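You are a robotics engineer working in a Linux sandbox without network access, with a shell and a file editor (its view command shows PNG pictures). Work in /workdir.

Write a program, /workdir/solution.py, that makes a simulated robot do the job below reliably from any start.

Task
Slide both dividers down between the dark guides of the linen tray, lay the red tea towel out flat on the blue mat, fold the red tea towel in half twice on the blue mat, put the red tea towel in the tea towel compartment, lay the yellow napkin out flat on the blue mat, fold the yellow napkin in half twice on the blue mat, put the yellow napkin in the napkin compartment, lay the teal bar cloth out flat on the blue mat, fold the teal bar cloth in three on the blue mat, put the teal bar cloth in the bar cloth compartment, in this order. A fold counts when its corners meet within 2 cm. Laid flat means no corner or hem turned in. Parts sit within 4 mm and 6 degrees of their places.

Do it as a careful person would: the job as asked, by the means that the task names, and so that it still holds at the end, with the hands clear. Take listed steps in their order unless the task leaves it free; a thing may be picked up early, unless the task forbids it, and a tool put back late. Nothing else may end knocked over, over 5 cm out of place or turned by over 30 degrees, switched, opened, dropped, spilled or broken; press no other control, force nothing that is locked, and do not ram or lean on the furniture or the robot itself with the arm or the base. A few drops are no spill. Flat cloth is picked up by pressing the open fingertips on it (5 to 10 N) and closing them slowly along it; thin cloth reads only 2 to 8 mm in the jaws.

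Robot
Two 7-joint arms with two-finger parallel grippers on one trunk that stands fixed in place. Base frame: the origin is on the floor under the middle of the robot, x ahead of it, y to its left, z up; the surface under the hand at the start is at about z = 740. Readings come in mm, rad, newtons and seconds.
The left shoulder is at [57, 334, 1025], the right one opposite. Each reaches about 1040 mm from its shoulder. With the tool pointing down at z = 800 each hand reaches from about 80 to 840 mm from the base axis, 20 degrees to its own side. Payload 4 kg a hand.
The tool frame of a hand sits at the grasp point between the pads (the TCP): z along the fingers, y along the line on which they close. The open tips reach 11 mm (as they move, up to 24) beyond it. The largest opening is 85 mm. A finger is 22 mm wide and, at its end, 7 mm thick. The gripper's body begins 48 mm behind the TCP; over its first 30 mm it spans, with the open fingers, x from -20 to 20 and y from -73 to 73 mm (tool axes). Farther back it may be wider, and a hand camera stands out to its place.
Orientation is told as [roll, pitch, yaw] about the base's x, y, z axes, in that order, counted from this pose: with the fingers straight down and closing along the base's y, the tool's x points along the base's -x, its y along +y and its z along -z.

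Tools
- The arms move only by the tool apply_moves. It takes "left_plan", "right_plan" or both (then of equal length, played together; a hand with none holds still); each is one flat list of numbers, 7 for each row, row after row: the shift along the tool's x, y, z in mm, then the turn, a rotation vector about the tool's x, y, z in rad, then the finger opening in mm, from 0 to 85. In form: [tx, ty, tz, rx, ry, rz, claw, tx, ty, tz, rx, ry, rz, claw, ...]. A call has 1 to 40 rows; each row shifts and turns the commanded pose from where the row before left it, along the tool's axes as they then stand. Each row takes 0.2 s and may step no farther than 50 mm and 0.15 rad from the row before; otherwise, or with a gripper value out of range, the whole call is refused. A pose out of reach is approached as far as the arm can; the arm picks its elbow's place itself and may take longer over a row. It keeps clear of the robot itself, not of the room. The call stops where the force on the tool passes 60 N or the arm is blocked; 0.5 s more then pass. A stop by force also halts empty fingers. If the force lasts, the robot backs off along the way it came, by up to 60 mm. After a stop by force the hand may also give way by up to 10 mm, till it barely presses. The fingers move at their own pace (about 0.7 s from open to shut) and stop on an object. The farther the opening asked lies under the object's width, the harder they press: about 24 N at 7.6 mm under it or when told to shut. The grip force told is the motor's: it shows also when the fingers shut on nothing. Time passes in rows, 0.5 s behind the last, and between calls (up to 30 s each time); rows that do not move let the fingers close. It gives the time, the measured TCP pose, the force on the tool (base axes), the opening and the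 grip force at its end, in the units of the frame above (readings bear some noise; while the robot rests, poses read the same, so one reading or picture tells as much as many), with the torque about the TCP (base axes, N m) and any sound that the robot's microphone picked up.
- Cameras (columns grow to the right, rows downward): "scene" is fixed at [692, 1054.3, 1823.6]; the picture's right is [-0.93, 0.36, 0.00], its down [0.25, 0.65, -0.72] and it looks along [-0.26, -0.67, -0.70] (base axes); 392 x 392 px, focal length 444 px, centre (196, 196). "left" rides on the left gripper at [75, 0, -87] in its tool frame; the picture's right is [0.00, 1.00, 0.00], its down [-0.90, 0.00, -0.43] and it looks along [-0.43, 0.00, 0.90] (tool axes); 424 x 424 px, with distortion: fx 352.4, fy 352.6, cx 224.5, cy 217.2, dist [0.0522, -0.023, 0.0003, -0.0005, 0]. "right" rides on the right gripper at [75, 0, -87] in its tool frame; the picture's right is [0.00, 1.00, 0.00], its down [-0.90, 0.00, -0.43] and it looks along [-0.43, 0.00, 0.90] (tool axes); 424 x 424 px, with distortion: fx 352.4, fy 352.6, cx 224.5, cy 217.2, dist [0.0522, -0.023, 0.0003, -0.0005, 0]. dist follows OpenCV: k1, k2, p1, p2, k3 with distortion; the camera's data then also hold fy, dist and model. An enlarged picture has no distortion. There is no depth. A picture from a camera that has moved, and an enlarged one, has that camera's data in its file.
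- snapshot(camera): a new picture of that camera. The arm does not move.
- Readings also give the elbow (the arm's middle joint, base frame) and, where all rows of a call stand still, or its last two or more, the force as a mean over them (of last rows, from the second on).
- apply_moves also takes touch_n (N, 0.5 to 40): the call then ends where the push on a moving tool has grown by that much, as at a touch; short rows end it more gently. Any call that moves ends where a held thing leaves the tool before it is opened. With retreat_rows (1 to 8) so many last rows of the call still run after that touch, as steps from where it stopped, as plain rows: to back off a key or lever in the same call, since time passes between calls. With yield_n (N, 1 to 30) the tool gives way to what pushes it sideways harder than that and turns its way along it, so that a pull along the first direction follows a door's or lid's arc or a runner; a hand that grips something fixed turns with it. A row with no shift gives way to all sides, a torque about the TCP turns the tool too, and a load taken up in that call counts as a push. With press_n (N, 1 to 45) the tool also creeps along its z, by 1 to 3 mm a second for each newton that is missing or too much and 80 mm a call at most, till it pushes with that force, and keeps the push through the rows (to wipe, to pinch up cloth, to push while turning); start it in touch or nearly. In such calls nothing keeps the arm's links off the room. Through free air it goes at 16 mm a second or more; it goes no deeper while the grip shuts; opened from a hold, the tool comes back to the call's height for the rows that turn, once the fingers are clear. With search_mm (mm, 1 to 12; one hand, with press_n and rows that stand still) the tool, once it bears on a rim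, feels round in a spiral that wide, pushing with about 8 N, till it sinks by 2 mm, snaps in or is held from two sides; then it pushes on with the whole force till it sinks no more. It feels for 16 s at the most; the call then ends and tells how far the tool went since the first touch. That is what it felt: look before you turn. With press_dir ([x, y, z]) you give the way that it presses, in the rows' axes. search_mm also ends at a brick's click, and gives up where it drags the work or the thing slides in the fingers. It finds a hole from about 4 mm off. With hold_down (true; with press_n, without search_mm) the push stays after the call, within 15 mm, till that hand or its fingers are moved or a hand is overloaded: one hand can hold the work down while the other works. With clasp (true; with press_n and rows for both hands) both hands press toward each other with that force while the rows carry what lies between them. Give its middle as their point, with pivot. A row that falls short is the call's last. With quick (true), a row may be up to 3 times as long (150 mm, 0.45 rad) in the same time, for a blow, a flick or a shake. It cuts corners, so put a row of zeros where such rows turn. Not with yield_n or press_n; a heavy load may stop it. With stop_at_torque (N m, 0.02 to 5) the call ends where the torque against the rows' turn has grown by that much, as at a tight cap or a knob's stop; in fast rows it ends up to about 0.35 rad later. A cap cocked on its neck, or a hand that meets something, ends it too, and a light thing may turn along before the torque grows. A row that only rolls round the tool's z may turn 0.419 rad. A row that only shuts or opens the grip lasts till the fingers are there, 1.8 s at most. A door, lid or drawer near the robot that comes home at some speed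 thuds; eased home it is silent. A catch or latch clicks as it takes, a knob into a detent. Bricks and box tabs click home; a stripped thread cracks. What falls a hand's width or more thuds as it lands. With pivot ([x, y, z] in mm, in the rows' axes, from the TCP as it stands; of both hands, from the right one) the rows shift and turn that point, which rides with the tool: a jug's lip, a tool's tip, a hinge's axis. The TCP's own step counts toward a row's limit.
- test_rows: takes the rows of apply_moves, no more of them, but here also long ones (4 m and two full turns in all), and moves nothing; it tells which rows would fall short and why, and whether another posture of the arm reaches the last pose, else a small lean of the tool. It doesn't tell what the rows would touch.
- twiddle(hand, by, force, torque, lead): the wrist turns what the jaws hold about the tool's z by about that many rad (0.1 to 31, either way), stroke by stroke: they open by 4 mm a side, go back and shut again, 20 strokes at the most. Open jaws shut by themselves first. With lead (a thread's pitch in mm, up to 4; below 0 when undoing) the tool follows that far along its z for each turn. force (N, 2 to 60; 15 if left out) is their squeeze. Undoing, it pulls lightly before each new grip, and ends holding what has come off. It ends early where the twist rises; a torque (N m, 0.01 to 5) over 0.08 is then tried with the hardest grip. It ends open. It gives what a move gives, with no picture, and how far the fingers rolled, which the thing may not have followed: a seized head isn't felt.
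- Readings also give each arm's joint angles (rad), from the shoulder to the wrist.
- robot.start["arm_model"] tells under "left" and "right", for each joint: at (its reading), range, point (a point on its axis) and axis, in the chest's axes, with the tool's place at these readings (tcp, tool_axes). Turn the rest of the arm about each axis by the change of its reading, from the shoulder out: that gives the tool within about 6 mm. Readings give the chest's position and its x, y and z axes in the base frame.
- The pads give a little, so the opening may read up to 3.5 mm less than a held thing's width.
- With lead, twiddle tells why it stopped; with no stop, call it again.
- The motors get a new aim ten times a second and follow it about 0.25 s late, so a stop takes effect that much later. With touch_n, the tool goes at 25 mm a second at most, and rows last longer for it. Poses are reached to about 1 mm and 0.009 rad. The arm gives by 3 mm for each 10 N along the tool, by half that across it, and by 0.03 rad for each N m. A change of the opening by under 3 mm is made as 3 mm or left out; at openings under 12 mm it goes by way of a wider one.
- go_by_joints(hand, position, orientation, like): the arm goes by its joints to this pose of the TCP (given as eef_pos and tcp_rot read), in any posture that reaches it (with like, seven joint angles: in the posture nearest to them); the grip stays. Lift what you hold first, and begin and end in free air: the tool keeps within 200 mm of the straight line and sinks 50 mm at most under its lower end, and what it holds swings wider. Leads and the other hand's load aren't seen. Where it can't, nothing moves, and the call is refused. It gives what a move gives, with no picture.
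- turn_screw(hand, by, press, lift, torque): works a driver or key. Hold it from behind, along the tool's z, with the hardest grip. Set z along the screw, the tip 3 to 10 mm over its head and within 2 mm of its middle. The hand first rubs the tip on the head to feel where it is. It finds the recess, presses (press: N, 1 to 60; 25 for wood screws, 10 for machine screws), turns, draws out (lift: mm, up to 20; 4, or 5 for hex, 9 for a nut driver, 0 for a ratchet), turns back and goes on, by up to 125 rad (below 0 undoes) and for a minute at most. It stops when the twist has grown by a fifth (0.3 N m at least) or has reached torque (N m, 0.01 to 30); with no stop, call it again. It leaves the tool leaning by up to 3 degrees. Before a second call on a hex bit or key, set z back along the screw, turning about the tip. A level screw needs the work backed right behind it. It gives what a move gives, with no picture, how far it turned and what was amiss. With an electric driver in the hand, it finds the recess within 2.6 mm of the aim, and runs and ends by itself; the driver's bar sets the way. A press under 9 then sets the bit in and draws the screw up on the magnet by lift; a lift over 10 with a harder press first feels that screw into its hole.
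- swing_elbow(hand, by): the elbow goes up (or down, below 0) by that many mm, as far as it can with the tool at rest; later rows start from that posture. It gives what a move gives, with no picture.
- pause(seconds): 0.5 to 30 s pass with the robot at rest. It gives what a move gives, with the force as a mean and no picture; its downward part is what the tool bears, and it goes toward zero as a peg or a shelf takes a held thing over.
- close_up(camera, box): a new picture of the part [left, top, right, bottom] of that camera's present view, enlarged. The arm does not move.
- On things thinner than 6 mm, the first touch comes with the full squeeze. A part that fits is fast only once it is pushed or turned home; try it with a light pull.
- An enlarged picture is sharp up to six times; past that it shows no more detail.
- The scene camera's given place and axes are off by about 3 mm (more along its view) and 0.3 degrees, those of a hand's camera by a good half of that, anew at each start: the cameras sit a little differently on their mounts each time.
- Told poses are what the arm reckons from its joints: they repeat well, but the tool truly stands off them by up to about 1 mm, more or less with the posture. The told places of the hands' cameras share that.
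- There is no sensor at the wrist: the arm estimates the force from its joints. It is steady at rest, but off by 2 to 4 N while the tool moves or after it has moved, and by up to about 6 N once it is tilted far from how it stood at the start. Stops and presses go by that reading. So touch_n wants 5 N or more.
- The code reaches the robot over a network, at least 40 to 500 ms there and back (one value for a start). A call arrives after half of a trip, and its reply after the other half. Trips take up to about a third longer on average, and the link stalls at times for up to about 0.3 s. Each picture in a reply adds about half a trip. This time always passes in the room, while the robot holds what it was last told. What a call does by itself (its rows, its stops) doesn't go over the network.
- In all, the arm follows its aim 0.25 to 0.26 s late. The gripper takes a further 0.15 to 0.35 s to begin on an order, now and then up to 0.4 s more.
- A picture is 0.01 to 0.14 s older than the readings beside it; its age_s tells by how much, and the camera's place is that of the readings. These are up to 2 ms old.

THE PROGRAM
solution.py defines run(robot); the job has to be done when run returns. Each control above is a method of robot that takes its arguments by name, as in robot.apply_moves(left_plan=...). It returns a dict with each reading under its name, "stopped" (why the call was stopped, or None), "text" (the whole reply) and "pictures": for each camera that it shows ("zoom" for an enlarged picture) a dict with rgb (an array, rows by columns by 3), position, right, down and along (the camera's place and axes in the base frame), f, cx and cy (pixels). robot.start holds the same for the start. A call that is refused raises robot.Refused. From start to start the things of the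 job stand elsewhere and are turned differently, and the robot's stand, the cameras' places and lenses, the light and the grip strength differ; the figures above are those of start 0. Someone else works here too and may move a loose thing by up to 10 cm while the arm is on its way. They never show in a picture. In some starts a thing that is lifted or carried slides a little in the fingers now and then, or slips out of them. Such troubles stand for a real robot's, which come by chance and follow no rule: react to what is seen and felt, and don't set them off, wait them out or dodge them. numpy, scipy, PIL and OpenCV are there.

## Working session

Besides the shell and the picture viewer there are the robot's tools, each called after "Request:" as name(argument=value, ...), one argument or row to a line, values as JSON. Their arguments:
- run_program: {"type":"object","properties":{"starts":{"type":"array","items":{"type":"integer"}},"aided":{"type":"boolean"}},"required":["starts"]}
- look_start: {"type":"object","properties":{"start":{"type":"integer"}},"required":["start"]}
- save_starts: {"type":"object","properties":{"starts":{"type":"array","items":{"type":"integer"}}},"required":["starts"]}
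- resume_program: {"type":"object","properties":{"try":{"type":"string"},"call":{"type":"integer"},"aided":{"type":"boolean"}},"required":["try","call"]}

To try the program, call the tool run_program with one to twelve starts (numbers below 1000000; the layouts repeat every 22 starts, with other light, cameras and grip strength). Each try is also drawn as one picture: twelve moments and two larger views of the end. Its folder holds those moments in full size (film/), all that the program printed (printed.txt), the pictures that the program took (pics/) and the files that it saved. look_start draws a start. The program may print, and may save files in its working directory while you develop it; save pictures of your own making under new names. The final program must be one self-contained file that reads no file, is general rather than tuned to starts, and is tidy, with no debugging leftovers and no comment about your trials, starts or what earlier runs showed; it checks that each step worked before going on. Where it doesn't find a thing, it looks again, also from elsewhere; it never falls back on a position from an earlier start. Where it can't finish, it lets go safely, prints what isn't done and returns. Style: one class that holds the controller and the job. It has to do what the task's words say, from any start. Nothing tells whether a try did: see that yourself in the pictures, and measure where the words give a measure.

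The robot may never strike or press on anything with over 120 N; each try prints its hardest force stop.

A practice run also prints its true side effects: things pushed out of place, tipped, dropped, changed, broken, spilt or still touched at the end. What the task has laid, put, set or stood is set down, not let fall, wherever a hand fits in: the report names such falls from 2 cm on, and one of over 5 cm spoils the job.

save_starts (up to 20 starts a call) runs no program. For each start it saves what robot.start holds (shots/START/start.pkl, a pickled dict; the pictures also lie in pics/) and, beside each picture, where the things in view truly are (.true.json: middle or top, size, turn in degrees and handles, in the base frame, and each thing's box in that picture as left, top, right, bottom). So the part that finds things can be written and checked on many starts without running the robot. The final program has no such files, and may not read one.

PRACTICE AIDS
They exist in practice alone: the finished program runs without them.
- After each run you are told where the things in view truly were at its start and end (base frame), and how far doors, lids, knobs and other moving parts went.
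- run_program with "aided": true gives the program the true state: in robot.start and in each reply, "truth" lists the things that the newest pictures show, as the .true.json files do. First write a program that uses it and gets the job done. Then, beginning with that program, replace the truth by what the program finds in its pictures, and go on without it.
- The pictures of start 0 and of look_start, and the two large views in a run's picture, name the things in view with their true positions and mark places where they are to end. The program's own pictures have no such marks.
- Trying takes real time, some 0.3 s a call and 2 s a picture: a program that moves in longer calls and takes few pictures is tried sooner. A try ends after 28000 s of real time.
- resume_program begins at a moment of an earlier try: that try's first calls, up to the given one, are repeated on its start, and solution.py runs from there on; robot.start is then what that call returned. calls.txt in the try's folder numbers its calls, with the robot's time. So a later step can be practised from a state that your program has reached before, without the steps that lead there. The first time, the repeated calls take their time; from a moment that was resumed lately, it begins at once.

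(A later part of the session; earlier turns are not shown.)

```bash
cd /workdir; cat dev/p2_core.py
```

```text
class LinenJob:
    def __init__(self, robot):
        self.robot = robot
        self.reading = robot.start
        self.grip = {hand: 85.0 for hand in HANDS}
        self.mount = {hand: np.zeros(6) for hand in HANDS}
        self.mat = np.array([440., 0.])
        self.mat_turn = 0.0
        self.level = 742.0
        self.tray = None
        self.obstacles = []
        self.random = np.random.default_rng(0)

    # ------------------------------------------------------------------ moving

    def pose(self, hand):
        axes = Rotation.from_euler("xyz", self.reading[hand + "_tcp_rot"]).as_matrix() @ DOWN
        up = -axes[:, 2]
        pose = pose_at(self.reading[hand + "_eef_pos"], 0, 0, unit(up[:2]) * np.arctan2(np.hypot(*up[:2]), up[2]))
        pose[:3] = self.reading[hand + "_eef_pos"] - TIP * up
        closing = DOWN @ axes_of(pose).T @ axes[:, 1]
        by_joint = bearing(wrist_of(hand, pose)) + SIDE[hand] * (np.pi - self.reading[hand + "_joint angles"][6])
        pose[3] = by_joint + wrapped(bearing(closing) - np.pi / 2 - by_joint)
        return pose

    def poses(self, hands=HANDS):
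        return {hand: self.pose(hand) for hand in hands}

    def force(self, hand):
        return np.array(self.reading.get(hand + "_mean force", self.reading[hand + "_force"]))

    def width(self, hand):
        return self.reading[hand + "_gripper_width"]

    def play(self, path, grips=None, **options):
        """Play a list of poses for one or both hands, one row each.  True if it was played to its end."""
        for first in range(0, len(path), 40):
            plans = {}
            for hand in path[0]:
                rows, last = [], self.pose(hand)
                for number, poses in enumerate(path[first:first + 40], first):
                    axes, then = axes_of(last), axes_of(poses[hand])
                    shift = poses[hand][:3] - TIP * then[:, 2] - last[:3] + TIP * axes[:, 2]
                    if grips is not None:
                        self.grip[hand] = np.broadcast_to(grips, len(path))[number]
                    rows += [*axes.T @ shift, *Rotation.from_matrix(axes.T @ then).as_rotvec(), self.grip[hand]]
                    last = poses[hand]
                plans[hand + "_plan"] = [float(value) for value in rows]
            self.reading = self.robot.apply_moves(**plans, **options)
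            if self.reading["stopped"] or "out of reach" in self.reading["text"]:
                return False
        return True

    def path_through(self, stations, step=44.0):
        """Evenly paced rows from where the hands are, straight from station to station."""
        path = [self.poses(stations[0])]
        for station in stations:
            last = path[-1]
            count = 1
            for hand, pose in station.items():
                change, twist = pose - last[hand], 1 + 0.17 * max(pose[4:] @ pose[4:], last[hand][4:] @ last[hand][4:])
                count = max(count, int(np.ceil(max(np.linalg.norm(change[:3]) / step, twist * np.linalg.norm(change[3:]) / 0.135))))
            path += [{hand: last[hand] + (station[hand] - last[hand]) * (k + 1) / count for hand in station} for k in range(count)]
        return path[1:]

    def move(self, *stations, grip=None, step=44.0, **options):
        return self.play(self.path_through(stations, step), grip, **options)

    def nudge(self, hands, by, **options):
        return self.move({hand: shifted(self.pose(hand), by) for hand in hands}, **options)

    def set_fingers(self, hands, *openings, **options):
        self.play([self.poses(hands)] * len(openings), openings, **options)

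    def rest_pose(self, hand):
        return pose_at((400, SIDE[hand] * 400 + SIDE[hand] * max(0, SIDE[hand] * self.mat[1])), self.level + 300, SIDE[hand] * OUTWARD)

    def route(self, goals):
        """Rows to the goals, clear of the table's things and of each other; a hand with no goal makes way."""
        safe = self.level + 95
        now = self.poses()
        rest = {hand: self.rest_pose(hand) for hand in HANDS}
        raised = {hand: at_height(pose, max(pose[2], safe)) for hand, pose in now.items()}

        def parted(poses):
            apart = 30 * unit(poses["left"][:2] - poses["right"][:2]) + [0, 110]
            return {hand: shifted(pose, SIDE[hand] * apart) for hand, pose in poses.items()}

        options = []
        for end in [dict(raised, **goals), dict(rest, **goals)] if len(goals) == 1 else [goals]:
            over = {hand: at_height(pose, max(pose[2], safe)) for hand, pose in end.items()}
            for detour in ([], [parted(raised)], [parted(over)], [parted(raised), parted(over)], [parted(raised), rest, parted(over)]):
                stations = [raised] + detour + [over, end]
                kept = [s for s, last in zip(stations, [now] + stations) if max(np.abs(s[h] - last[h]).max() for h in HANDS) > 0.01]
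                path = self.path_through(kept or [now])
                excess = np.array([faults(poses, 45) for poses in path])
                risk = (excess[:, -1] ** 2).sum() / 150 + np.maximum(excess[:, :-1] - 15, 0).sum() / 30
                options.append((risk + len(path), path))
                if risk < 1:
                    break
        return min(options, key=lambda option: option[0])[1]

    def travel(self, goals, grip=None):
        """Take the hands to their goals, by way of their rest poses if need be.  True once they are there."""
        if grip is not None:
            self.grip.update(dict.fromkeys(goals, grip))
        for again in (False, True):
            if again:
                self.nudge(HANDS, [0, 0, 20])
                for hand in HANDS:
                    self.move({hand: shifted(self.pose(hand), [0, SIDE[hand] * 120])})
                self.move({hand: self.rest_pose(hand) for hand in HANDS})
            path = self.route(goals)
            if not self.play(path) and not self.reading["stopped"]:
                self.move(path[-1])
            if all(np.linalg.norm(self.pose(hand)[:3] - goal[:3]) < 5 for hand, goal in goals.items()):
                return True
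        return False

    def take_posture(self, hand):
        """Bring an arm to its own side, elbow up, with the wrist well clear of its stops."""
        pose = self.rest_pose(hand)
        self.reading = self.robot.go_by_joints(hand=hand, position=(pose[:3] + [0, 0, TIP]).tolist(),
                                               orientation=[0., 0., wrapped(pose[3])], like=[-0.2, 0.2, 0., 1.55, 0., 1.4, -1.57])

    # ------------------------------------------------------------------ seeing

    def develop(self, pic, camera):
        """A picture with its tints, its part that no finger hides, and its camera's true place."""
        pic = dict(pic, camera=camera, tint=tint_of(pic["rgb"]), clear=np.ones(pic["rgb"].shape[:2], np.uint8))
        pic["clear"][[0, -1]] = pic["clear"][:, [0, -1]] = 0
        if camera in HANDS:
            pose = self.pose(camera)
            for way in (1, -1):
                pad = self.width(camera) / 2 - 2
                finger = [(x, way * y, z) for x in (-14, 14) for y, z in ((pad, 0), (pad + 16, 0), (pad, -45), (pad + 45, -50))]
                pixels = project(pic, pose[:3] + np.array(finger) @ axes_of(pose).T)
                cv2.fillConvexPoly(pic["clear"], cv2.convexHull(np.round(pixels).astype(np.int32)), 0)
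            pic = self.remounted(pic, self.mount[camera])
        return pic

    @staticmethod
    def remounted(pic, error):
        axes = np.array([pic["right"], pic["down"], pic["along"]]).T
        right, down, along = (axes @ Rotation.from_rotvec(error[3:] / 1000).as_matrix()).T
        return dict(pic, position=pic["position"] + axes @ error[:3], right=right, down=down, along=along)

    def picture(self, camera):
        return self.develop(self.robot.snapshot(camera=camera)["pictures"][camera], camera)

    def view_poses(self, hands, middle, apart=130.0, height=330.0):
        """Poses high over a place, from which each camera looks in from its hand's own side."""
        return eased({hand: pose_at(middle + [0, SIDE[hand] * apart], self.level + height, SIDE[hand] * OUTWARD) for hand in hands})[0]

    def mat_rim(self, pic, reach):
        """Points of the mat's rim in a picture, as lines of sight in the camera's axes, and their sides."""
        sights, sides = [], []
        across = np.arange(-reach, reach + 0.1, 0.25)
        for side in range(4):
            out = heading(self.mat_turn + side * np.pi / 2)
            depth, length = MAT_SIZE[side % 2] / 2, MAT_SIZE[1 - side % 2] / 2
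            feet = self.mat + depth * out + np.arange(10 - length, length - 9, 8)[:, None] * normal(out)
            tint, seen = sample(pic, feet[:, None] + across[:, None] * out, self.level)
            blue = tint[..., :2] @ MAT_TINT / (MAT_TINT @ MAT_TINT)
            odd = np.abs(cross(tint[..., :2], unit(MAT_TINT))).max(1)
            inner, outer = blue[:, :8].mean(1), blue[:, -8:].mean(1)
            good = seen.all(1) & (np.abs(inner - 1) < 0.2) & (np.abs(outer) < 0.2) & (odd < 0.08)
            share = (blue > (inner * 0.55 + outer * 0.45)[:, None]).mean(1)
            rim = feet[good] + (2 * share[good, None] - 1) * reach * out
            rays = np.c_[rim, np.full(len(rim), self.level)] - pic["position"]
            sights.append(rays @ np.array([pic["right"], pic["down"], pic["along"]]).T)
            sides += [side] * len(rim)
        return np.vstack(sights), np.array(sides, int)

    def fit_mat(self, pics):
        """Fit the mat's place, and how each hand's camera sits on its mount, to the mat's rim."""
        for reach in (14, 5):
            rims = [self.mat_rim(self.remounted(pic, self.mount[pic["camera"]]), reach) for pic in pics]

            def misfit(x):
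                errors = [x[3:4] / 3, x[4:] / np.tile([0.5] * 3 + [0.8] * 3, 2)]
                for pic, (sights, sides) in zip(pics, rims):
                    cam = self.remounted(pic, x[4:].reshape(2, 6)[HANDS.index(pic["camera"])])
                    rays = sights @ np.array([cam["right"], cam["down"], cam["along"]])
                    out = heading(x[2] / 1000 + sides * np.pi / 2).T
                    from_outside = out @ (cam["position"][:2] - x[:2]) > MAT_SIZE[sides % 2] / 2
                    drop = self.level - 2 * from_outside - cam["position"][2]
                    points = cam["position"][:2] + rays[:, :2] * (drop / rays[:, 2])[:, None]
                    blur = x[3] * drop / 400
                    errors.append((((points - x[:2]) * out).sum(1) - MAT_SIZE[sides % 2] / 2 - blur) / 1.5)
                return np.concatenate(errors)

            if len(set(np.concatenate([sides for _, sides in rims]))) < 3:
                return False
            guess = np.r_[self.mat, self.mat_turn * 1000, 0, self.mount["left"], self.mount["right"]]
            x = optimize.least_squares(misfit, guess, loss="soft_l1").x
            self.mat, self.mat_turn = x[:2], x[2] / 1000
            self.mount = dict(zip(HANDS, x[4:].reshape(2, 6)))
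        return True

    def feel_level(self):
        """Learn the mat's height by setting both hands' fingertips on it."""
        poses = {hand: pose_at(self.mat + [0, SIDE[hand] * 90], self.level + 25, SIDE[hand] * OUTWARD) for hand in HANDS}
        self.travel(poses, 20)
        self.set_fingers(HANDS, *[20] * 14, press_n=8)
        pressed = [self.pose(hand)[2] for hand in HANDS if self.force(hand)[2] > 5]
        if pressed:
            self.level = min(pressed) + 0.5

    def find_mat(self):
        """Find the mat, and use its rim to learn how the hands' cameras really sit."""
        places = grid((500, 0), (400, 800), 2.0)
        pics = [self.picture(camera) for camera in ("scene",) + HANDS]
        for _ in range(4):
            patches = [patch_of(pic, "blue", places, self.level)[0] for pic in pics]
            blue = np.any([np.zeros(places.shape[:2], bool)] + [p for p in patches if p is not None], 0)
            if blue.any():
                middle, size, turn = cv2.minAreaRect(places[blue].astype(np.float32))
                self.mat, self.mat_turn = np.array(middle), wrapped(np.radians(turn), np.pi / 2)
                if np.abs(np.sort(size) - MAT_SIZE).max() < 25:
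                    break
            self.travel(self.view_poses(HANDS, self.mat))
            pics = [self.picture(hand) for hand in HANDS]
        else:
            raise Stuck("the blue mat is not to be seen")
        self.feel_level()
        pics = []
        for x, y, height, yaw in ((130, 215, 105, 1.5), (40, 130, 285, 1.0), (-110, 225, 105, 0.5), (-40, 170, 285, 1.5)):
            poses = {hand: pose_at(self.mat + [x, SIDE[hand] * y], self.level + height, SIDE[hand] * yaw * np.pi) for hand in HANDS}
            self.travel(eased(poses)[0], 85)
            pics += [self.picture(hand) for hand in HANDS]
        if not self.fit_mat(pics):
            raise Stuck("the rim of the blue mat is not to be seen")

    def on_mat(self, points, margin=0.0):
        along = heading(self.mat_turn)
        return (np.abs((points - self.mat) @ np.c_[along, normal(along)]) < MAT_SIZE / 2 + margin).all(-1)

    def shape_in(self, pics, colour, middle):
        """A cloth's outline where all the pictures agree on it, or None."""
        places = grid(middle, 300)
        views = [(pic, *patch_of(pic, colour, places, self.level + 2)) for pic in pics]
        views = [view for view in views if view[1] is not None]
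        if not views:
            return None
        seen = np.any([seen for _, _, seen in views], 0)
        mask = seen & np.all([patch | ~ndimage.binary_erosion(seen, iterations=3) for _, patch, seen in views], 0)
        mask &= np.any([patch for _, patch, _ in views], 0)
        if mask.sum() < 1000:
            return None
        mask = main_part(mask, mask)
        seen[[0, -1]] = seen[:, [0, -1]] = False
        return dict(outline=outline_of(mask, places), area=mask.sum(), middle=places[mask].mean(0),
                    whole=not (mask & ndimage.binary_dilation(~seen, iterations=4)).any())

    def sightings(self, spotted):
        """Rough places of a thing: by the scene camera, then by looking the table over."""
        places = grid((560, self.mat[1]), (360, 680), 3.0)
        for spot in [None] + list(itertools.product((620, 380), (-60, 330, -400, 120, 560))):
            camera = "scene" if spot is None else HANDS[int(self.mat[1] + spot[1] < 0)]
            if spot is not None:
                self.travel(self.view_poses([camera], np.array([spot[0], self.mat[1] + spot[1]]), 40), 85)
            mask = spotted(self.picture(camera), places)
            if mask is not None:
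                yield places[mask].mean(0)

    def look_at_mat(self, colour):
        """The shape of a cloth that lies on the mat, from both hands' cameras; None if it is not there."""
        middle = self.mat
        for _ in range(2):
            self.travel(self.view_poses(HANDS, middle), 85)
            shape = self.shape_in([self.picture(hand) for hand in HANDS], colour, middle)
            if shape is None or not self.on_mat(shape["middle"]):
                return None
            if shape["whole"]:
                break
            middle = shape["middle"]
        return shape
```

```bash
cd /workdir; cat dev/p4_cloth.py
```

```text
    # ------------------------------------------------------------------ handling cloth

    def work_fingers(self, hands, widths, draws, force):
        """Press the fingertips on the cloth and take them through the widths.

        A hand with a way in `draws` moves so that its finger on that side stays in its place."""
        for _ in range(3):
            now, first = self.poses(hands), min(self.width(hand) for hand in hands)
            path = [{hand: shifted(now[hand], [*draws.get(hand, np.zeros(2)) * (first - width) / 2, tip_rise(first) - tip_rise(width)])
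                     for hand in hands} for width in widths]
            downward = {"press_dir": (-axes_of(*now.values())[2]).tolist()} if len(now) == 1 else {}
            if self.play(path, widths, press_n=force, **downward):
                return
            reached = min(self.width(hand) for hand in hands)
            widths = [reached] * 3 + [width for width in widths[:-1] if (width - reached) * (widths[-1] - reached) > 0] + widths[-1:]

    def pinch(self, poses, opening, draws={}, lift=(0, 0, 30), pile=0.0):
        """Pinch the cloth at the given poses and raise it a little.  True if every hand has it.

        A hand that comes up empty tries again, with a wider bite, where its fingers met."""
        def at(height):
            return {hand: at_height(pose, self.level + height + pile * (height > 10) + 11 * np.sin(np.linalg.norm(pose[4:])) - tip_rise(opening))
                    for hand, pose in poses.items()}

        hands = list(poses)
        if not self.travel(eased(at(65), 20)[0], opening):
            return False
        for _ in range(3):
            if not self.move(at(32)):
                break
            self.move(at(7), step=5, touch_n=7)
            if any(self.pose(hand)[2] > pose[2] and self.force(hand)[2] > 4 for hand, pose in at(16).items()):
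                break
            self.work_fingers(poses, [opening] * 5 + [*np.arange(opening - 5, 12, -5), 0, 0, 0], draws, 10)
            shut = {hand: at_height(pose, max(pose[2], self.level + 5)) for hand, pose in self.poses(hands).items()}
            self.move({hand: shifted(pose, lift) for hand, pose in shut.items()})
            if self.holds(hands):
                return True
            poses, opening, draws = {hand: shut[hand] for hand in hands if not self.holds([hand])}, min(opening + 8, 85), {}
            self.grip.update(dict.fromkeys(poses, opening))
            self.move({**shut, **at(32)})
        return False

    def holds(self, hands):
        return all(self.width(hand) > 0.6 for hand in hands)

    def let_go(self, hands, opening=36.0):
        self.set_fingers(hands, opening)
        self.nudge(hands, [0, 0, 60], step=30)

    def give_up_hold(self, hands=HANDS):
        """Trail whatever the hands still hold down on the mat, and let go."""
        hands = sorted(hands, key=lambda hand: (self.holds([hand]), self.pose(hand)[2]))
        for hand in hands:
            pose = self.pose(hand)
            if hand == hands[-1] and self.holds([hand]):
                height = pose[2] - self.level
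                toward = unit(self.mat - pose[:2]) * min(height, np.linalg.norm(self.mat - pose[:2]) + 60) * (height > 70)
                self.move(eased({hand: pose_at(pose[:2] + toward, self.level + 25, pose[3])})[0], step=30)
            self.set_fingers([hand], 50)
            self.nudge([hand], [0, 0, 30] - 50 * axes_of(self.pose(hand))[:, 2], step=30)
            self.move({hand: self.rest_pose(hand)})

    def plan_lay(self, holds, inward, span, landings, profile, face=1):
        """A way to lift a cloth by two holds, keep them `span` apart and trail it down, with its cost.

        A hold is a spot and the direction in which the fingers close.  The cloth lies toward `inward`.
        The profile gives the way down as (distance to go, height, lean)."""
        drafts = []
        for (left, right), (trail, end, price) in itertools.product((holds, holds[::-1]), landings):
            line, centre = left[0] - right[0], (left[0] + right[0]) / 2
            outward = -face * np.sign(cross(line, inward)) * normal(line)
            turn = wrapped(bearing(trail) - bearing(outward))
            top, height = end - profile[0][0] * trail, profile[0][1]
            keys = [(centre, 0, 0, np.linalg.norm(line), 0, 20), (centre, 60, 0, span - 3, 0, 4),
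                    ((2 * centre + top) / 3, max(height * 0.6, 80), 0.25, span - 3, 0, 1),
                    ((centre + 2 * top) / 3, height * 0.9, 0.65, span - 3, 0, 1), (top, height, 1, span - 3, 0, 1)]
            keys += [(end - back * trail, z, 1, span, lean, 1 if back else 8) for back, z, lean in profile]
            for yaws in itertools.product(yaws_across("left", *left), yaws_across("right", *right)):
                stations = [({hand: pose_at(middle + SIDE[hand] * apart / 2 * heading(bearing(line) + turn * share),
                                            self.level + z, yaw + turn * share, lean * trail)
                              for hand, yaw in zip(HANDS, yaws)}, rocking) for middle, z, share, apart, lean, rocking in keys]
                drafts.append((stations, price + 0.1 * abs(turn)))
        return best_way(drafts)

    def line_of_hands(self):
        return self.pose("left")[:2] - self.pose("right")[:2]

    def tension(self):
        return (self.force("right") - self.force("left"))[:2] @ unit(self.line_of_hands()) / 2

    def stretch(self, longest):
        """Part the hands till the cloth between them is just taut; gives by how much they have parted."""
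        line = self.line_of_hands()
        for _ in range(3):
            room = longest - np.linalg.norm(self.line_of_hands())
            parted = {hand: shifted(self.pose(hand), SIDE[hand] * room / 2 * unit(line)) for hand in HANDS}
            if room < 5 or self.move(parted, step=5, touch_n=5) or self.tension() > 1.8 or not self.holds(HANDS):
                break
        return self.line_of_hands() - line - (1.5 * np.clip(self.tension(), 0, 14) + 2) * unit(line)

    # ------------------------------------------------------------------ spreading
    # The cloth is hung up by a pinch in its middle.  A corner that hangs out is taken flat between the
    # pads, and the free hand runs down its hem to the next corner.  So no corner gets a crease.

    def work_place(self):
        return np.array([self.mat[0], np.clip(0, self.mat[1] - 110, self.mat[1] + 20)])

    def is_free(self, spot):
        """Whether fingers can come down on a spot: on the table, and clear of the tray and the divider rest."""
        return spot[0] > self.mat[0] - MAT_SIZE[0] / 2 - 5 and all(
            cv2.pointPolygonTest(box.astype(np.float32), tuple(map(float, spot)), True) < -28 for box in self.obstacles + [footprint(self.tray, TRAY)])

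    def find_cloth(self, colour):
        """The shape of a cloth, wherever it lies."""
        for middle in self.sightings(lambda pic, places: patch_of(pic, colour, places, self.level + 10)[0]):
            hand = "left" if middle[1] > -100 else "right"
            for _ in range(2):
                self.travel(self.view_poses([hand], middle, 10), 85)
                shape = self.shape_in([self.picture(hand)], colour, middle)
                if shape is None or shape["whole"]:
                    break
                middle = shape["middle"]
            if shape is not None:
                return shape
        raise Stuck(f"the {CLOTHS[colour]['name']} is not to be seen")

    def hang_up(self, shape, colour):
        """Pinch a cloth off its middle, so that one corner hangs lowest, and hold it up over the mat.

        Gives the hand that has it, or None."""
        outline, diagonal, drafts = shape["outline"], np.hypot(*CLOTHS[colour]["size"]), []
        offsets = (outline[::12] - shape["middle"]) * self.random.uniform(0.3, 0.5, (len(outline[::12]), 1))
        spots = shape["middle"] + offsets
        merits = np.array([min(cv2.pointPolygonTest(outline.astype(np.float32), tuple(spot), True), 30.) * self.is_free(spot) for spot in spots])
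        merits += (merits > 12) * np.linalg.norm(offsets, axis=1) / 2
        for index in [*np.argsort(-merits)[:3], np.argmin(spots[:, 0] + 1000 * (merits <= 12))]:
            for hand, across in itertools.product(HANDS, (AHEAD, LEFTWARD)):
                for yaw in yaws_across(hand, spots[index], across) if merits[index] > 8 else ():
                    stations = [(pose_at(spots[index], self.level, yaw), 20), (pose_at(spots[index], self.level + 60, yaw), 20),
                                (pose_at((3 * spots[index] + self.work_place()) / 4, self.level + 0.8 * diagonal, yaw), 1),
                                (pose_at(self.work_place(), self.level + min(diagonal, 420), SIDE[hand] * 0.85 * np.pi), 1)]
                    drafts.append(([({hand: pose}, rocking) for pose, rocking in stations], 0.3 * (hand == "right") - merits[index] / 100))
        way, _ = best_way(drafts, 6)
        if way is None:
            raise Stuck(f"the {CLOTHS[colour]['name']} is out of reach")
        (hand,) = way[0]
        self.travel({OTHER[hand]: self.rest_pose(OTHER[hand])})
        return hand if self.pinch(way[0], 44) and self.move(*way[2:], step=35) and self.holds([hand]) else None

    def side_view(self, hand, colour, azimuth):
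        """Look from the side at a cloth that hangs low over the mat.

        Gives the camera's place; for each downward tip of the outline, the lines of sight to it and
        to its edges; and a test that tells which places the cloth may fill."""
        axis, out = self.work_place(), heading(azimuth)
        pose = pose_at(axis, self.level + 75, azimuth + SIDE[hand] * np.pi, 0.77 * out)
        self.move(eased({hand: shifted(pose, np.r_[265 * out, 118] - axes_of(pose) @ CAMERA)})[0], grip=85)
        pic = self.picture(hand)
        eye, places = pic["position"], grid((0, self.level + 60), (160, 120))
        xy, z = axis + places[..., :1] * normal(out), places[..., 1]
        behind = lifted(pic, xy, np.minimum(z, eye[2] - 1)[..., None], self.level)
        tint, seen = sample(pic, xy, z)
        seen &= np.linalg.norm(behind - xy, axis=-1) < 750
        maybe, sure = colour_masks(tint, colour)
        hides_mat = self.on_mat(behind, -6) & (tint[..., :2] @ MAT_TINT < 0.55 * MAT_TINT @ MAT_TINT)
        labels, _ = ndimage.label(ndimage.binary_opening(seen & (hides_mat | maybe & (distance_to(sure) < 24)), np.ones((2, 2))))
        parts = np.flatnonzero(np.bincount(labels[sure])[1:] > 40) + 1
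        inner, tips = ndimage.binary_erosion(seen, iterations=3), []
        for label in parts:
            outline = outline_of(labels == label, places)
            heights = outline[:, 1] + 1e-6 * np.arange(len(outline))
            for index in np.flatnonzero(heights == ndimage.minimum_filter1d(heights, 31, mode="wrap")):
                tip, *edges = points = outline[(index + np.array([0, -26, 26])) % len(outline)]
                if inner[tuple(np.round(tip - places[0, 0]).astype(int))] and cross(*(edges - tip)) < 60:
                    tips.append(np.c_[axis + points[:, :1] * normal(out), points[:, 1]] - eye)

        def may_fill(points):
            hits = eye + (points - eye) * ((axis - eye[:2]) @ out) / ((points - eye)[:, :2] @ out)[:, None]
            cells = np.c_[(hits[:, :2] - axis) @ normal(out), hits[:, 2]] - places[0, 0]
            return ndimage.map_coordinates(np.isin(labels, parts) | ~seen, cells.T, order=0, cval=1)

        self.hook("view", eye, tips)
        return eye, sorted(tips, key=lambda sights: sights[0, 2])[:5], may_fill

    def corner_holds(self, hand, colour):
        """The ways to take a corner of the cloth that hangs from the other hand.

        Each tells the holder's yaw that turns the corner's edge to this hand, the spot to take as seen from the
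        holder, the hand's roll, the slant of the far hem, a cost, and what share of the fingers may meet cloth."""
        side, holder = SIDE[hand], self.pose(OTHER[hand])
        azimuths = sorted(side * np.array([0.75, 1.3, 1.85]), key=lambda azimuth: abs(azimuth - bearing(self.pose(hand)[4:])))
        eyes, tips, tests = zip(*[self.side_view(hand, colour, azimuth) for azimuth in azimuths])
        lowest = min([eye[2] + found[0][0, 2] for eye, found in zip(eyes, tips) if found], default=0)
        for sights in itertools.product(*tips):
            tip, miss = meeting_point(eyes, [sight[0] for sight in sights])
            if miss > 4 or tip[2] < self.level + 8:
                continue
            hems, misfit = hems_at(tip, eyes, sights)
            for near, far in (hems, hems[::-1]):
                face, spot = np.cross(near, far), tip + 13 * near + 14 * far
                out = unit(normal(face[:2])) * np.sign(normal(face[:2]) @ (near - far)[:2])
                x, y, _ = axes_of(pose_at(spot, 0, bearing(out) + np.pi, 1.5 * out)).T
                roll = np.clip(np.arctan((face @ x) / (face @ y)), -0.6, 0.6)
                jaws = spot + (JAWS + [0, 0, 12]) @ axes_of(pose_at(spot, 0, bearing(out) + np.pi + roll, 1.5 * out)).T
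                risk = np.all([may_fill(jaws) for may_fill in tests], 0).mean()
                cost = miss / 10 + 2 * misfit + 0.7 * far[2] + face[2] ** 2 + (tip[2] - lowest) / 60 + max(0, (holder[:2] - tip[:2]) @ out) / 80
                self.hook("tip", tip, miss, misfit, cost, risk, wrapped(side * 1.35 - bearing(out)))
                for turn in wrapped(side * 1.35 - bearing(out)) + np.array([0, 2, -2]) * np.pi:
                    if wrist_room(OTHER[hand], shifted(holder, [0, 0, 0, turn])) > 0.25:
                        yield dict(yaw=holder[3] + turn, spot=spun(spot - holder[:3], turn), roll=roll, slant=np.arcsin(far[2]),
                                   cost=cost + 0.05 * abs(turn), risk=risk + 0.1 * (abs(turn) > 0.9))

    def turn_holder(self, holder, z, yaw, rise=0.0):
        """Hold the cloth at a height and a yaw, leaning so that the hand can still go up by `rise`, and let it settle."""
        self.move({holder: at_height(eased({holder: pose_at(self.work_place(), z + rise, yaw)})[0][holder], z)}, step=20)
        self.set_fingers([holder], *[0] * 6)

    def choose_corner(self, hand, colour):
        """Turn the hanging cloth till a corner shows that the fingers can reach freely; gives the way to take it, or None."""
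        holder, options, yaws = OTHER[hand], [], []
        for _ in range(5):
            now = self.pose(holder)
            eye, tips, _ = self.side_view(hand, colour, SIDE[hand] * 0.75)
            rise = self.level + 60 - eye[2] - tips[0][0, 2] if tips else -90
            if abs(rise) < 20 or now[2] + rise < self.level + 130:
                break
            self.turn_holder(holder, now[2] + rise, now[3], 80)
        for good_enough in (1.3, 1.4, 1.5, 1.7, 2.0):
            if yaws:
                unseen = [option for option in options if np.abs(wrapped(option["yaw"] - np.array(yaws))).min() > 0.4]
                unseen.append(dict(cost=2.0, yaw=SIDE[holder] * (0.2 * np.pi + (abs(yaws[-1]) + 0.9) % (1.5 * np.pi))))
                self.turn_holder(holder, self.pose(holder)[2], min(unseen, key=lambda option: option["cost"])["yaw"], 80)
            if not self.holds([holder]):
                break
            yaws.append(self.pose(holder)[3])
            options += self.corner_holds(hand, colour)
            free = [option for option in options if option["risk"] < 0.12 and option["cost"] < good_enough]
            if free:
                return min(free, key=lambda option: option["cost"] + 3 * option["risk"])
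        return None

    def take_corner(self, hand, colour):
        """Take a corner of the cloth that the other hand holds up; gives the slant of its far hem, or None."""
        holder, out, hold = OTHER[hand], heading(SIDE[hand] * 1.35), self.choose_corner(hand, colour)
        if hold is None:
            return None
        self.hook("choice", hold)
        pose = pose_at(self.work_place() + hold["spot"][:2], self.level + 150, SIDE[hand] * (1.35 + np.pi) + hold["roll"], 1.5 * out)
        self.move({hand: shifted(pose, [*190 * out, 40])}, grip=38)
        self.turn_holder(holder, pose[2] - hold["spot"][2], hold["yaw"])
        pose[:3], ahead = self.pose(holder)[:3] + hold["spot"], axes_of(pose)[:, 2]
        self.move({hand: shifted(pose, -70 * ahead)}, {hand: shifted(pose, 12 * ahead)}, step=28)
        self.hook("at tip", hand)
        self.set_fingers([hand], 0)
        return hold["slant"] if self.holds([hand]) else None

    def tracing(self, hand, top, down, back):
        """The level pose of a hand at the hem that hangs from the other one."""
        return {hand: pose_at(top[:2] + [0, SIDE[hand] * back], top[2] - down, SIDE[hand] * OUTWARD, (0, SIDE[hand] * 1.38))}

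    def presenting(self, hand, colour, lean):
        """The pose from which a hand lets a cloth hang by its corner, with a hem toward the other hand."""
        z = self.level + np.hypot(*CLOTHS[colour]["size"]) + 20
        return eased({hand: pose_at(self.work_place(), z, SIDE[hand] * np.pi / 2, (0, SIDE[hand] * min(lean, 1.2)))}, 5)[0]

    def hand_over(self, hand, colour):
        """Raise the hand that has a corner, rolling it with the cloth while the other one swings round and lets go."""
        other, side = OTHER[hand], SIDE[hand]
        low, high, top = self.pose(hand), self.pose(other), self.presenting(hand, colour, 0)[hand]
        way = []
        for share in (1 / 3, 2 / 3, 1):
            pose = low + share * (pose_at(top, top[2], top[3] + side * (np.pi - 2.1), (0, side * 1.4)) - low)
            apart = min(np.linalg.norm(high[:3] - low[:3]) * (1 - 0.25 * share), 330 - 130 * share)
            swung = pose[:3] + [-apart * np.sin(2.1 * share), -35 * side * share, apart * np.cos(2.1 * share)]
            way.append(eased({hand: pose, other: np.r_[swung, high[3:]]})[0])
        if not self.move(*way, step=30):
            return False
        self.set_fingers([other], 50)
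        self.nudge([other], [0, -side * 120, 30])
        return self.holds([hand])

    def trace_hem(self, hand, colour, lengths, held, lean):
        """Run loose jaws down the hem from the other hand, which has `held` of it, and take the next corner.

        Whether the hem is still between the pads is felt by shutting them.  They back away from it till they
        lose it, and so learn where to take it near its edge.  Gives which of the lengths it has, or None."""
        holder, gap = OTHER[hand], CLOTHS[colour]["thickness"] + 7
        self.grip[hand] = 40
        self.move({**self.presenting(holder, colour, lean), **self.tracing(hand, self.presenting(holder, colour, 0)[holder], 100, 170)}, step=30)
        self.set_fingers([holder], *[0] * 5)
        top = self.pose(holder)

        def at(along, back):
            return self.tracing(hand, top, np.sqrt(along ** 2 - back ** 2), back)

        def slide(*stations):
            path = [self.poses([hand])] + self.path_through(stations, 18)
            self.play(path + path[-1:] * 4, [gap] * (len(path) + 3) + [0])
            self.hook("slid", hand)
            return self.holds([hand]) and self.width(hand) < gap - 2

        def slide_from_top(end, back):
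            self.move(self.tracing(hand, top, top[2] - self.pose(hand)[2], 170), self.tracing(hand, top, 30, 90), grip=40)
            self.move(at(30, -4), step=20)
            self.hook("enter", hand)
            way = [at(end - 50, back - 14), at(end, back - 14)] * (back > 20)
            return slide(at(end - 100, min(back, 0)), *way, at(end - 50, back - 14 * (back > 20)), at(end, back))

        length, end, back = lengths[0], lengths[0] - held - 18, 6
        if not (self.holds([holder]) and slide_from_top(end, back)):
            return None
        if lengths[-1] > length and slide(at(end + lengths[-1] - length, 20)):
            length, end, back = lengths[-1], end + lengths[-1] - length, 20
        if self.holds([hand]) or slide_from_top(end, back):
            while back < 140 and slide(at(end - 50, back), at(end, back + 14)):
                back += 14
        return length if any(slide_from_top(end, back - margin) for margin in (9, 22)) else None

    def lay_out(self, tracer, colour, slant):
        """Draw the hem between the hands level and taut, trail the cloth down on the mat and let go.

        The hands lean far out at first, so that the pull goes through the very hem.  Then they tilt forward:
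        as the hem goes slack, it falls away from the cloth."""
        holder, now, (width, depth) = OTHER[tracer], self.poses(), CLOTHS[colour]["size"]
        span, room = np.linalg.norm(now[holder][:3] - now[tracer][:3]), max(MAT_SIZE[1] - width - 40, 0) / 2
        end = self.mat + [depth / 2 - 28, np.clip(60 - self.mat[1], 0, room)]
        over_tray = np.interp(end[1] - width / 2 - footprint(self.tray, TRAY)[:, 1].max(), [80, 200], [0.45, 0])
        wide = {holder: 1.45, tracer: max(slant, 0) + 0.5}
        low = {holder: 0.8 - over_tray * (holder == "right"), tracer: 0.45 - over_tray * (tracer == "right")}

        def station(to_go, z, span, tilt, leans, swing=np.pi / 2):
            half = span / 2 * np.array([0, SIDE[holder] * np.sin(swing), np.cos(swing)])
            return eased({hand: shifted(tilted(pose_at(end - [to_go, 0], self.level + z, SIDE[hand] * yaw, (0, SIDE[hand] * leans[hand])), tilt), way * half)
                          for hand, yaw, way in ((holder, np.pi / 2, 1), (tracer, OUTWARD, -1))})[0]

        def taut():
            return np.linalg.norm(self.line_of_hands() + self.stretch(width - 10))

        height = (now[holder][2] + now[tracer][2]) / 2 - self.level
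        if not self.move(station(depth / 2, height + 10, span - 8, 0, {holder: 1.3, tracer: 1.3}, 0.8),
                         station(depth / 2, depth + 30, span - 8, 0, wide), step=30):
            return False
        span = taut()
        self.hook("taut", span)
        if not (self.holds(HANDS) and self.move(station(depth / 2 + 30, depth + 30, span, 0.8, wide), station(depth - 10, depth + 25, span - 2, 0.8, low), step=30)):
            return False
        span = taut()
        self.hook("taut", span)
        if not (self.holds(HANDS) and self.move(*[station(share * (depth - 10), 18 + share * (depth - 18), span, 0.7, low) for share in (1, 0.5, 0)], step=30)):
            return False
        self.hook("down")
        self.set_fingers(HANDS, 20)
        self.move(station(-40, 18, span, 0.5, low), station(-45, 80, span, 0.3, low), step=20)
        return True

    def open_in_air(self, shape, colour):
        """Take a cloth up, get hold of both ends of a long hem and lay it down by these."""
        holder = self.hang_up(shape, colour)
        slant = holder and self.take_corner(OTHER[holder], colour)
        if slant is None:
            return False
        lengths, held = sorted(set(CLOTHS[colour]["size"])), 26
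        while True:
            holder = OTHER[holder]
            if not self.hand_over(holder, colour):
                return False
            for lean in (0.55, 0.25):
                length = self.trace_hem(OTHER[holder], colour, lengths, held, slant + lean)
                if length is not None or not self.holds([holder]):
                    break
            if length is None or not self.holds(HANDS):
                return False
            if length == lengths[-1]:
                return self.lay_out(OTHER[holder], colour, slant)
            lengths, held, slant = lengths[1:], 26, 0

    def flat_quad(self, shape, colour, leeway=0.0):
        """The corners of a cloth that lies flat on the mat, else None."""
        quad, misfit = quad_of(shape["outline"])
        sides = np.sort(np.linalg.norm(quad - np.roll(quad, 1, 0), axis=1))
        blunt = max(np.linalg.norm(shape["outline"] - corner, axis=1).min() for corner in quad)
        short = np.repeat(CLOTHS[colour]["size"][::-1], 2) - sides
        flat = shape["whole"] and max(misfit, blunt) < 8 + leeway and np.abs(short).max() < 16 + leeway and self.on_mat(quad, 3).all()
        return quad if flat else None

    def spread(self, colour, tries=8):
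        """Lay a cloth out flat on the mat; gives its corners."""
        shape = None
        for count in range(tries):
            if not self.open_in_air(shape or self.find_cloth(colour), colour):
                self.give_up_hold()
            shape = self.look_at_mat(colour)
            quad = shape and self.flat_quad(shape, colour, count)
            if quad is not None:
                return quad
        raise Stuck(f"the {CLOTHS[colour]['name']} does not lie flat")
```

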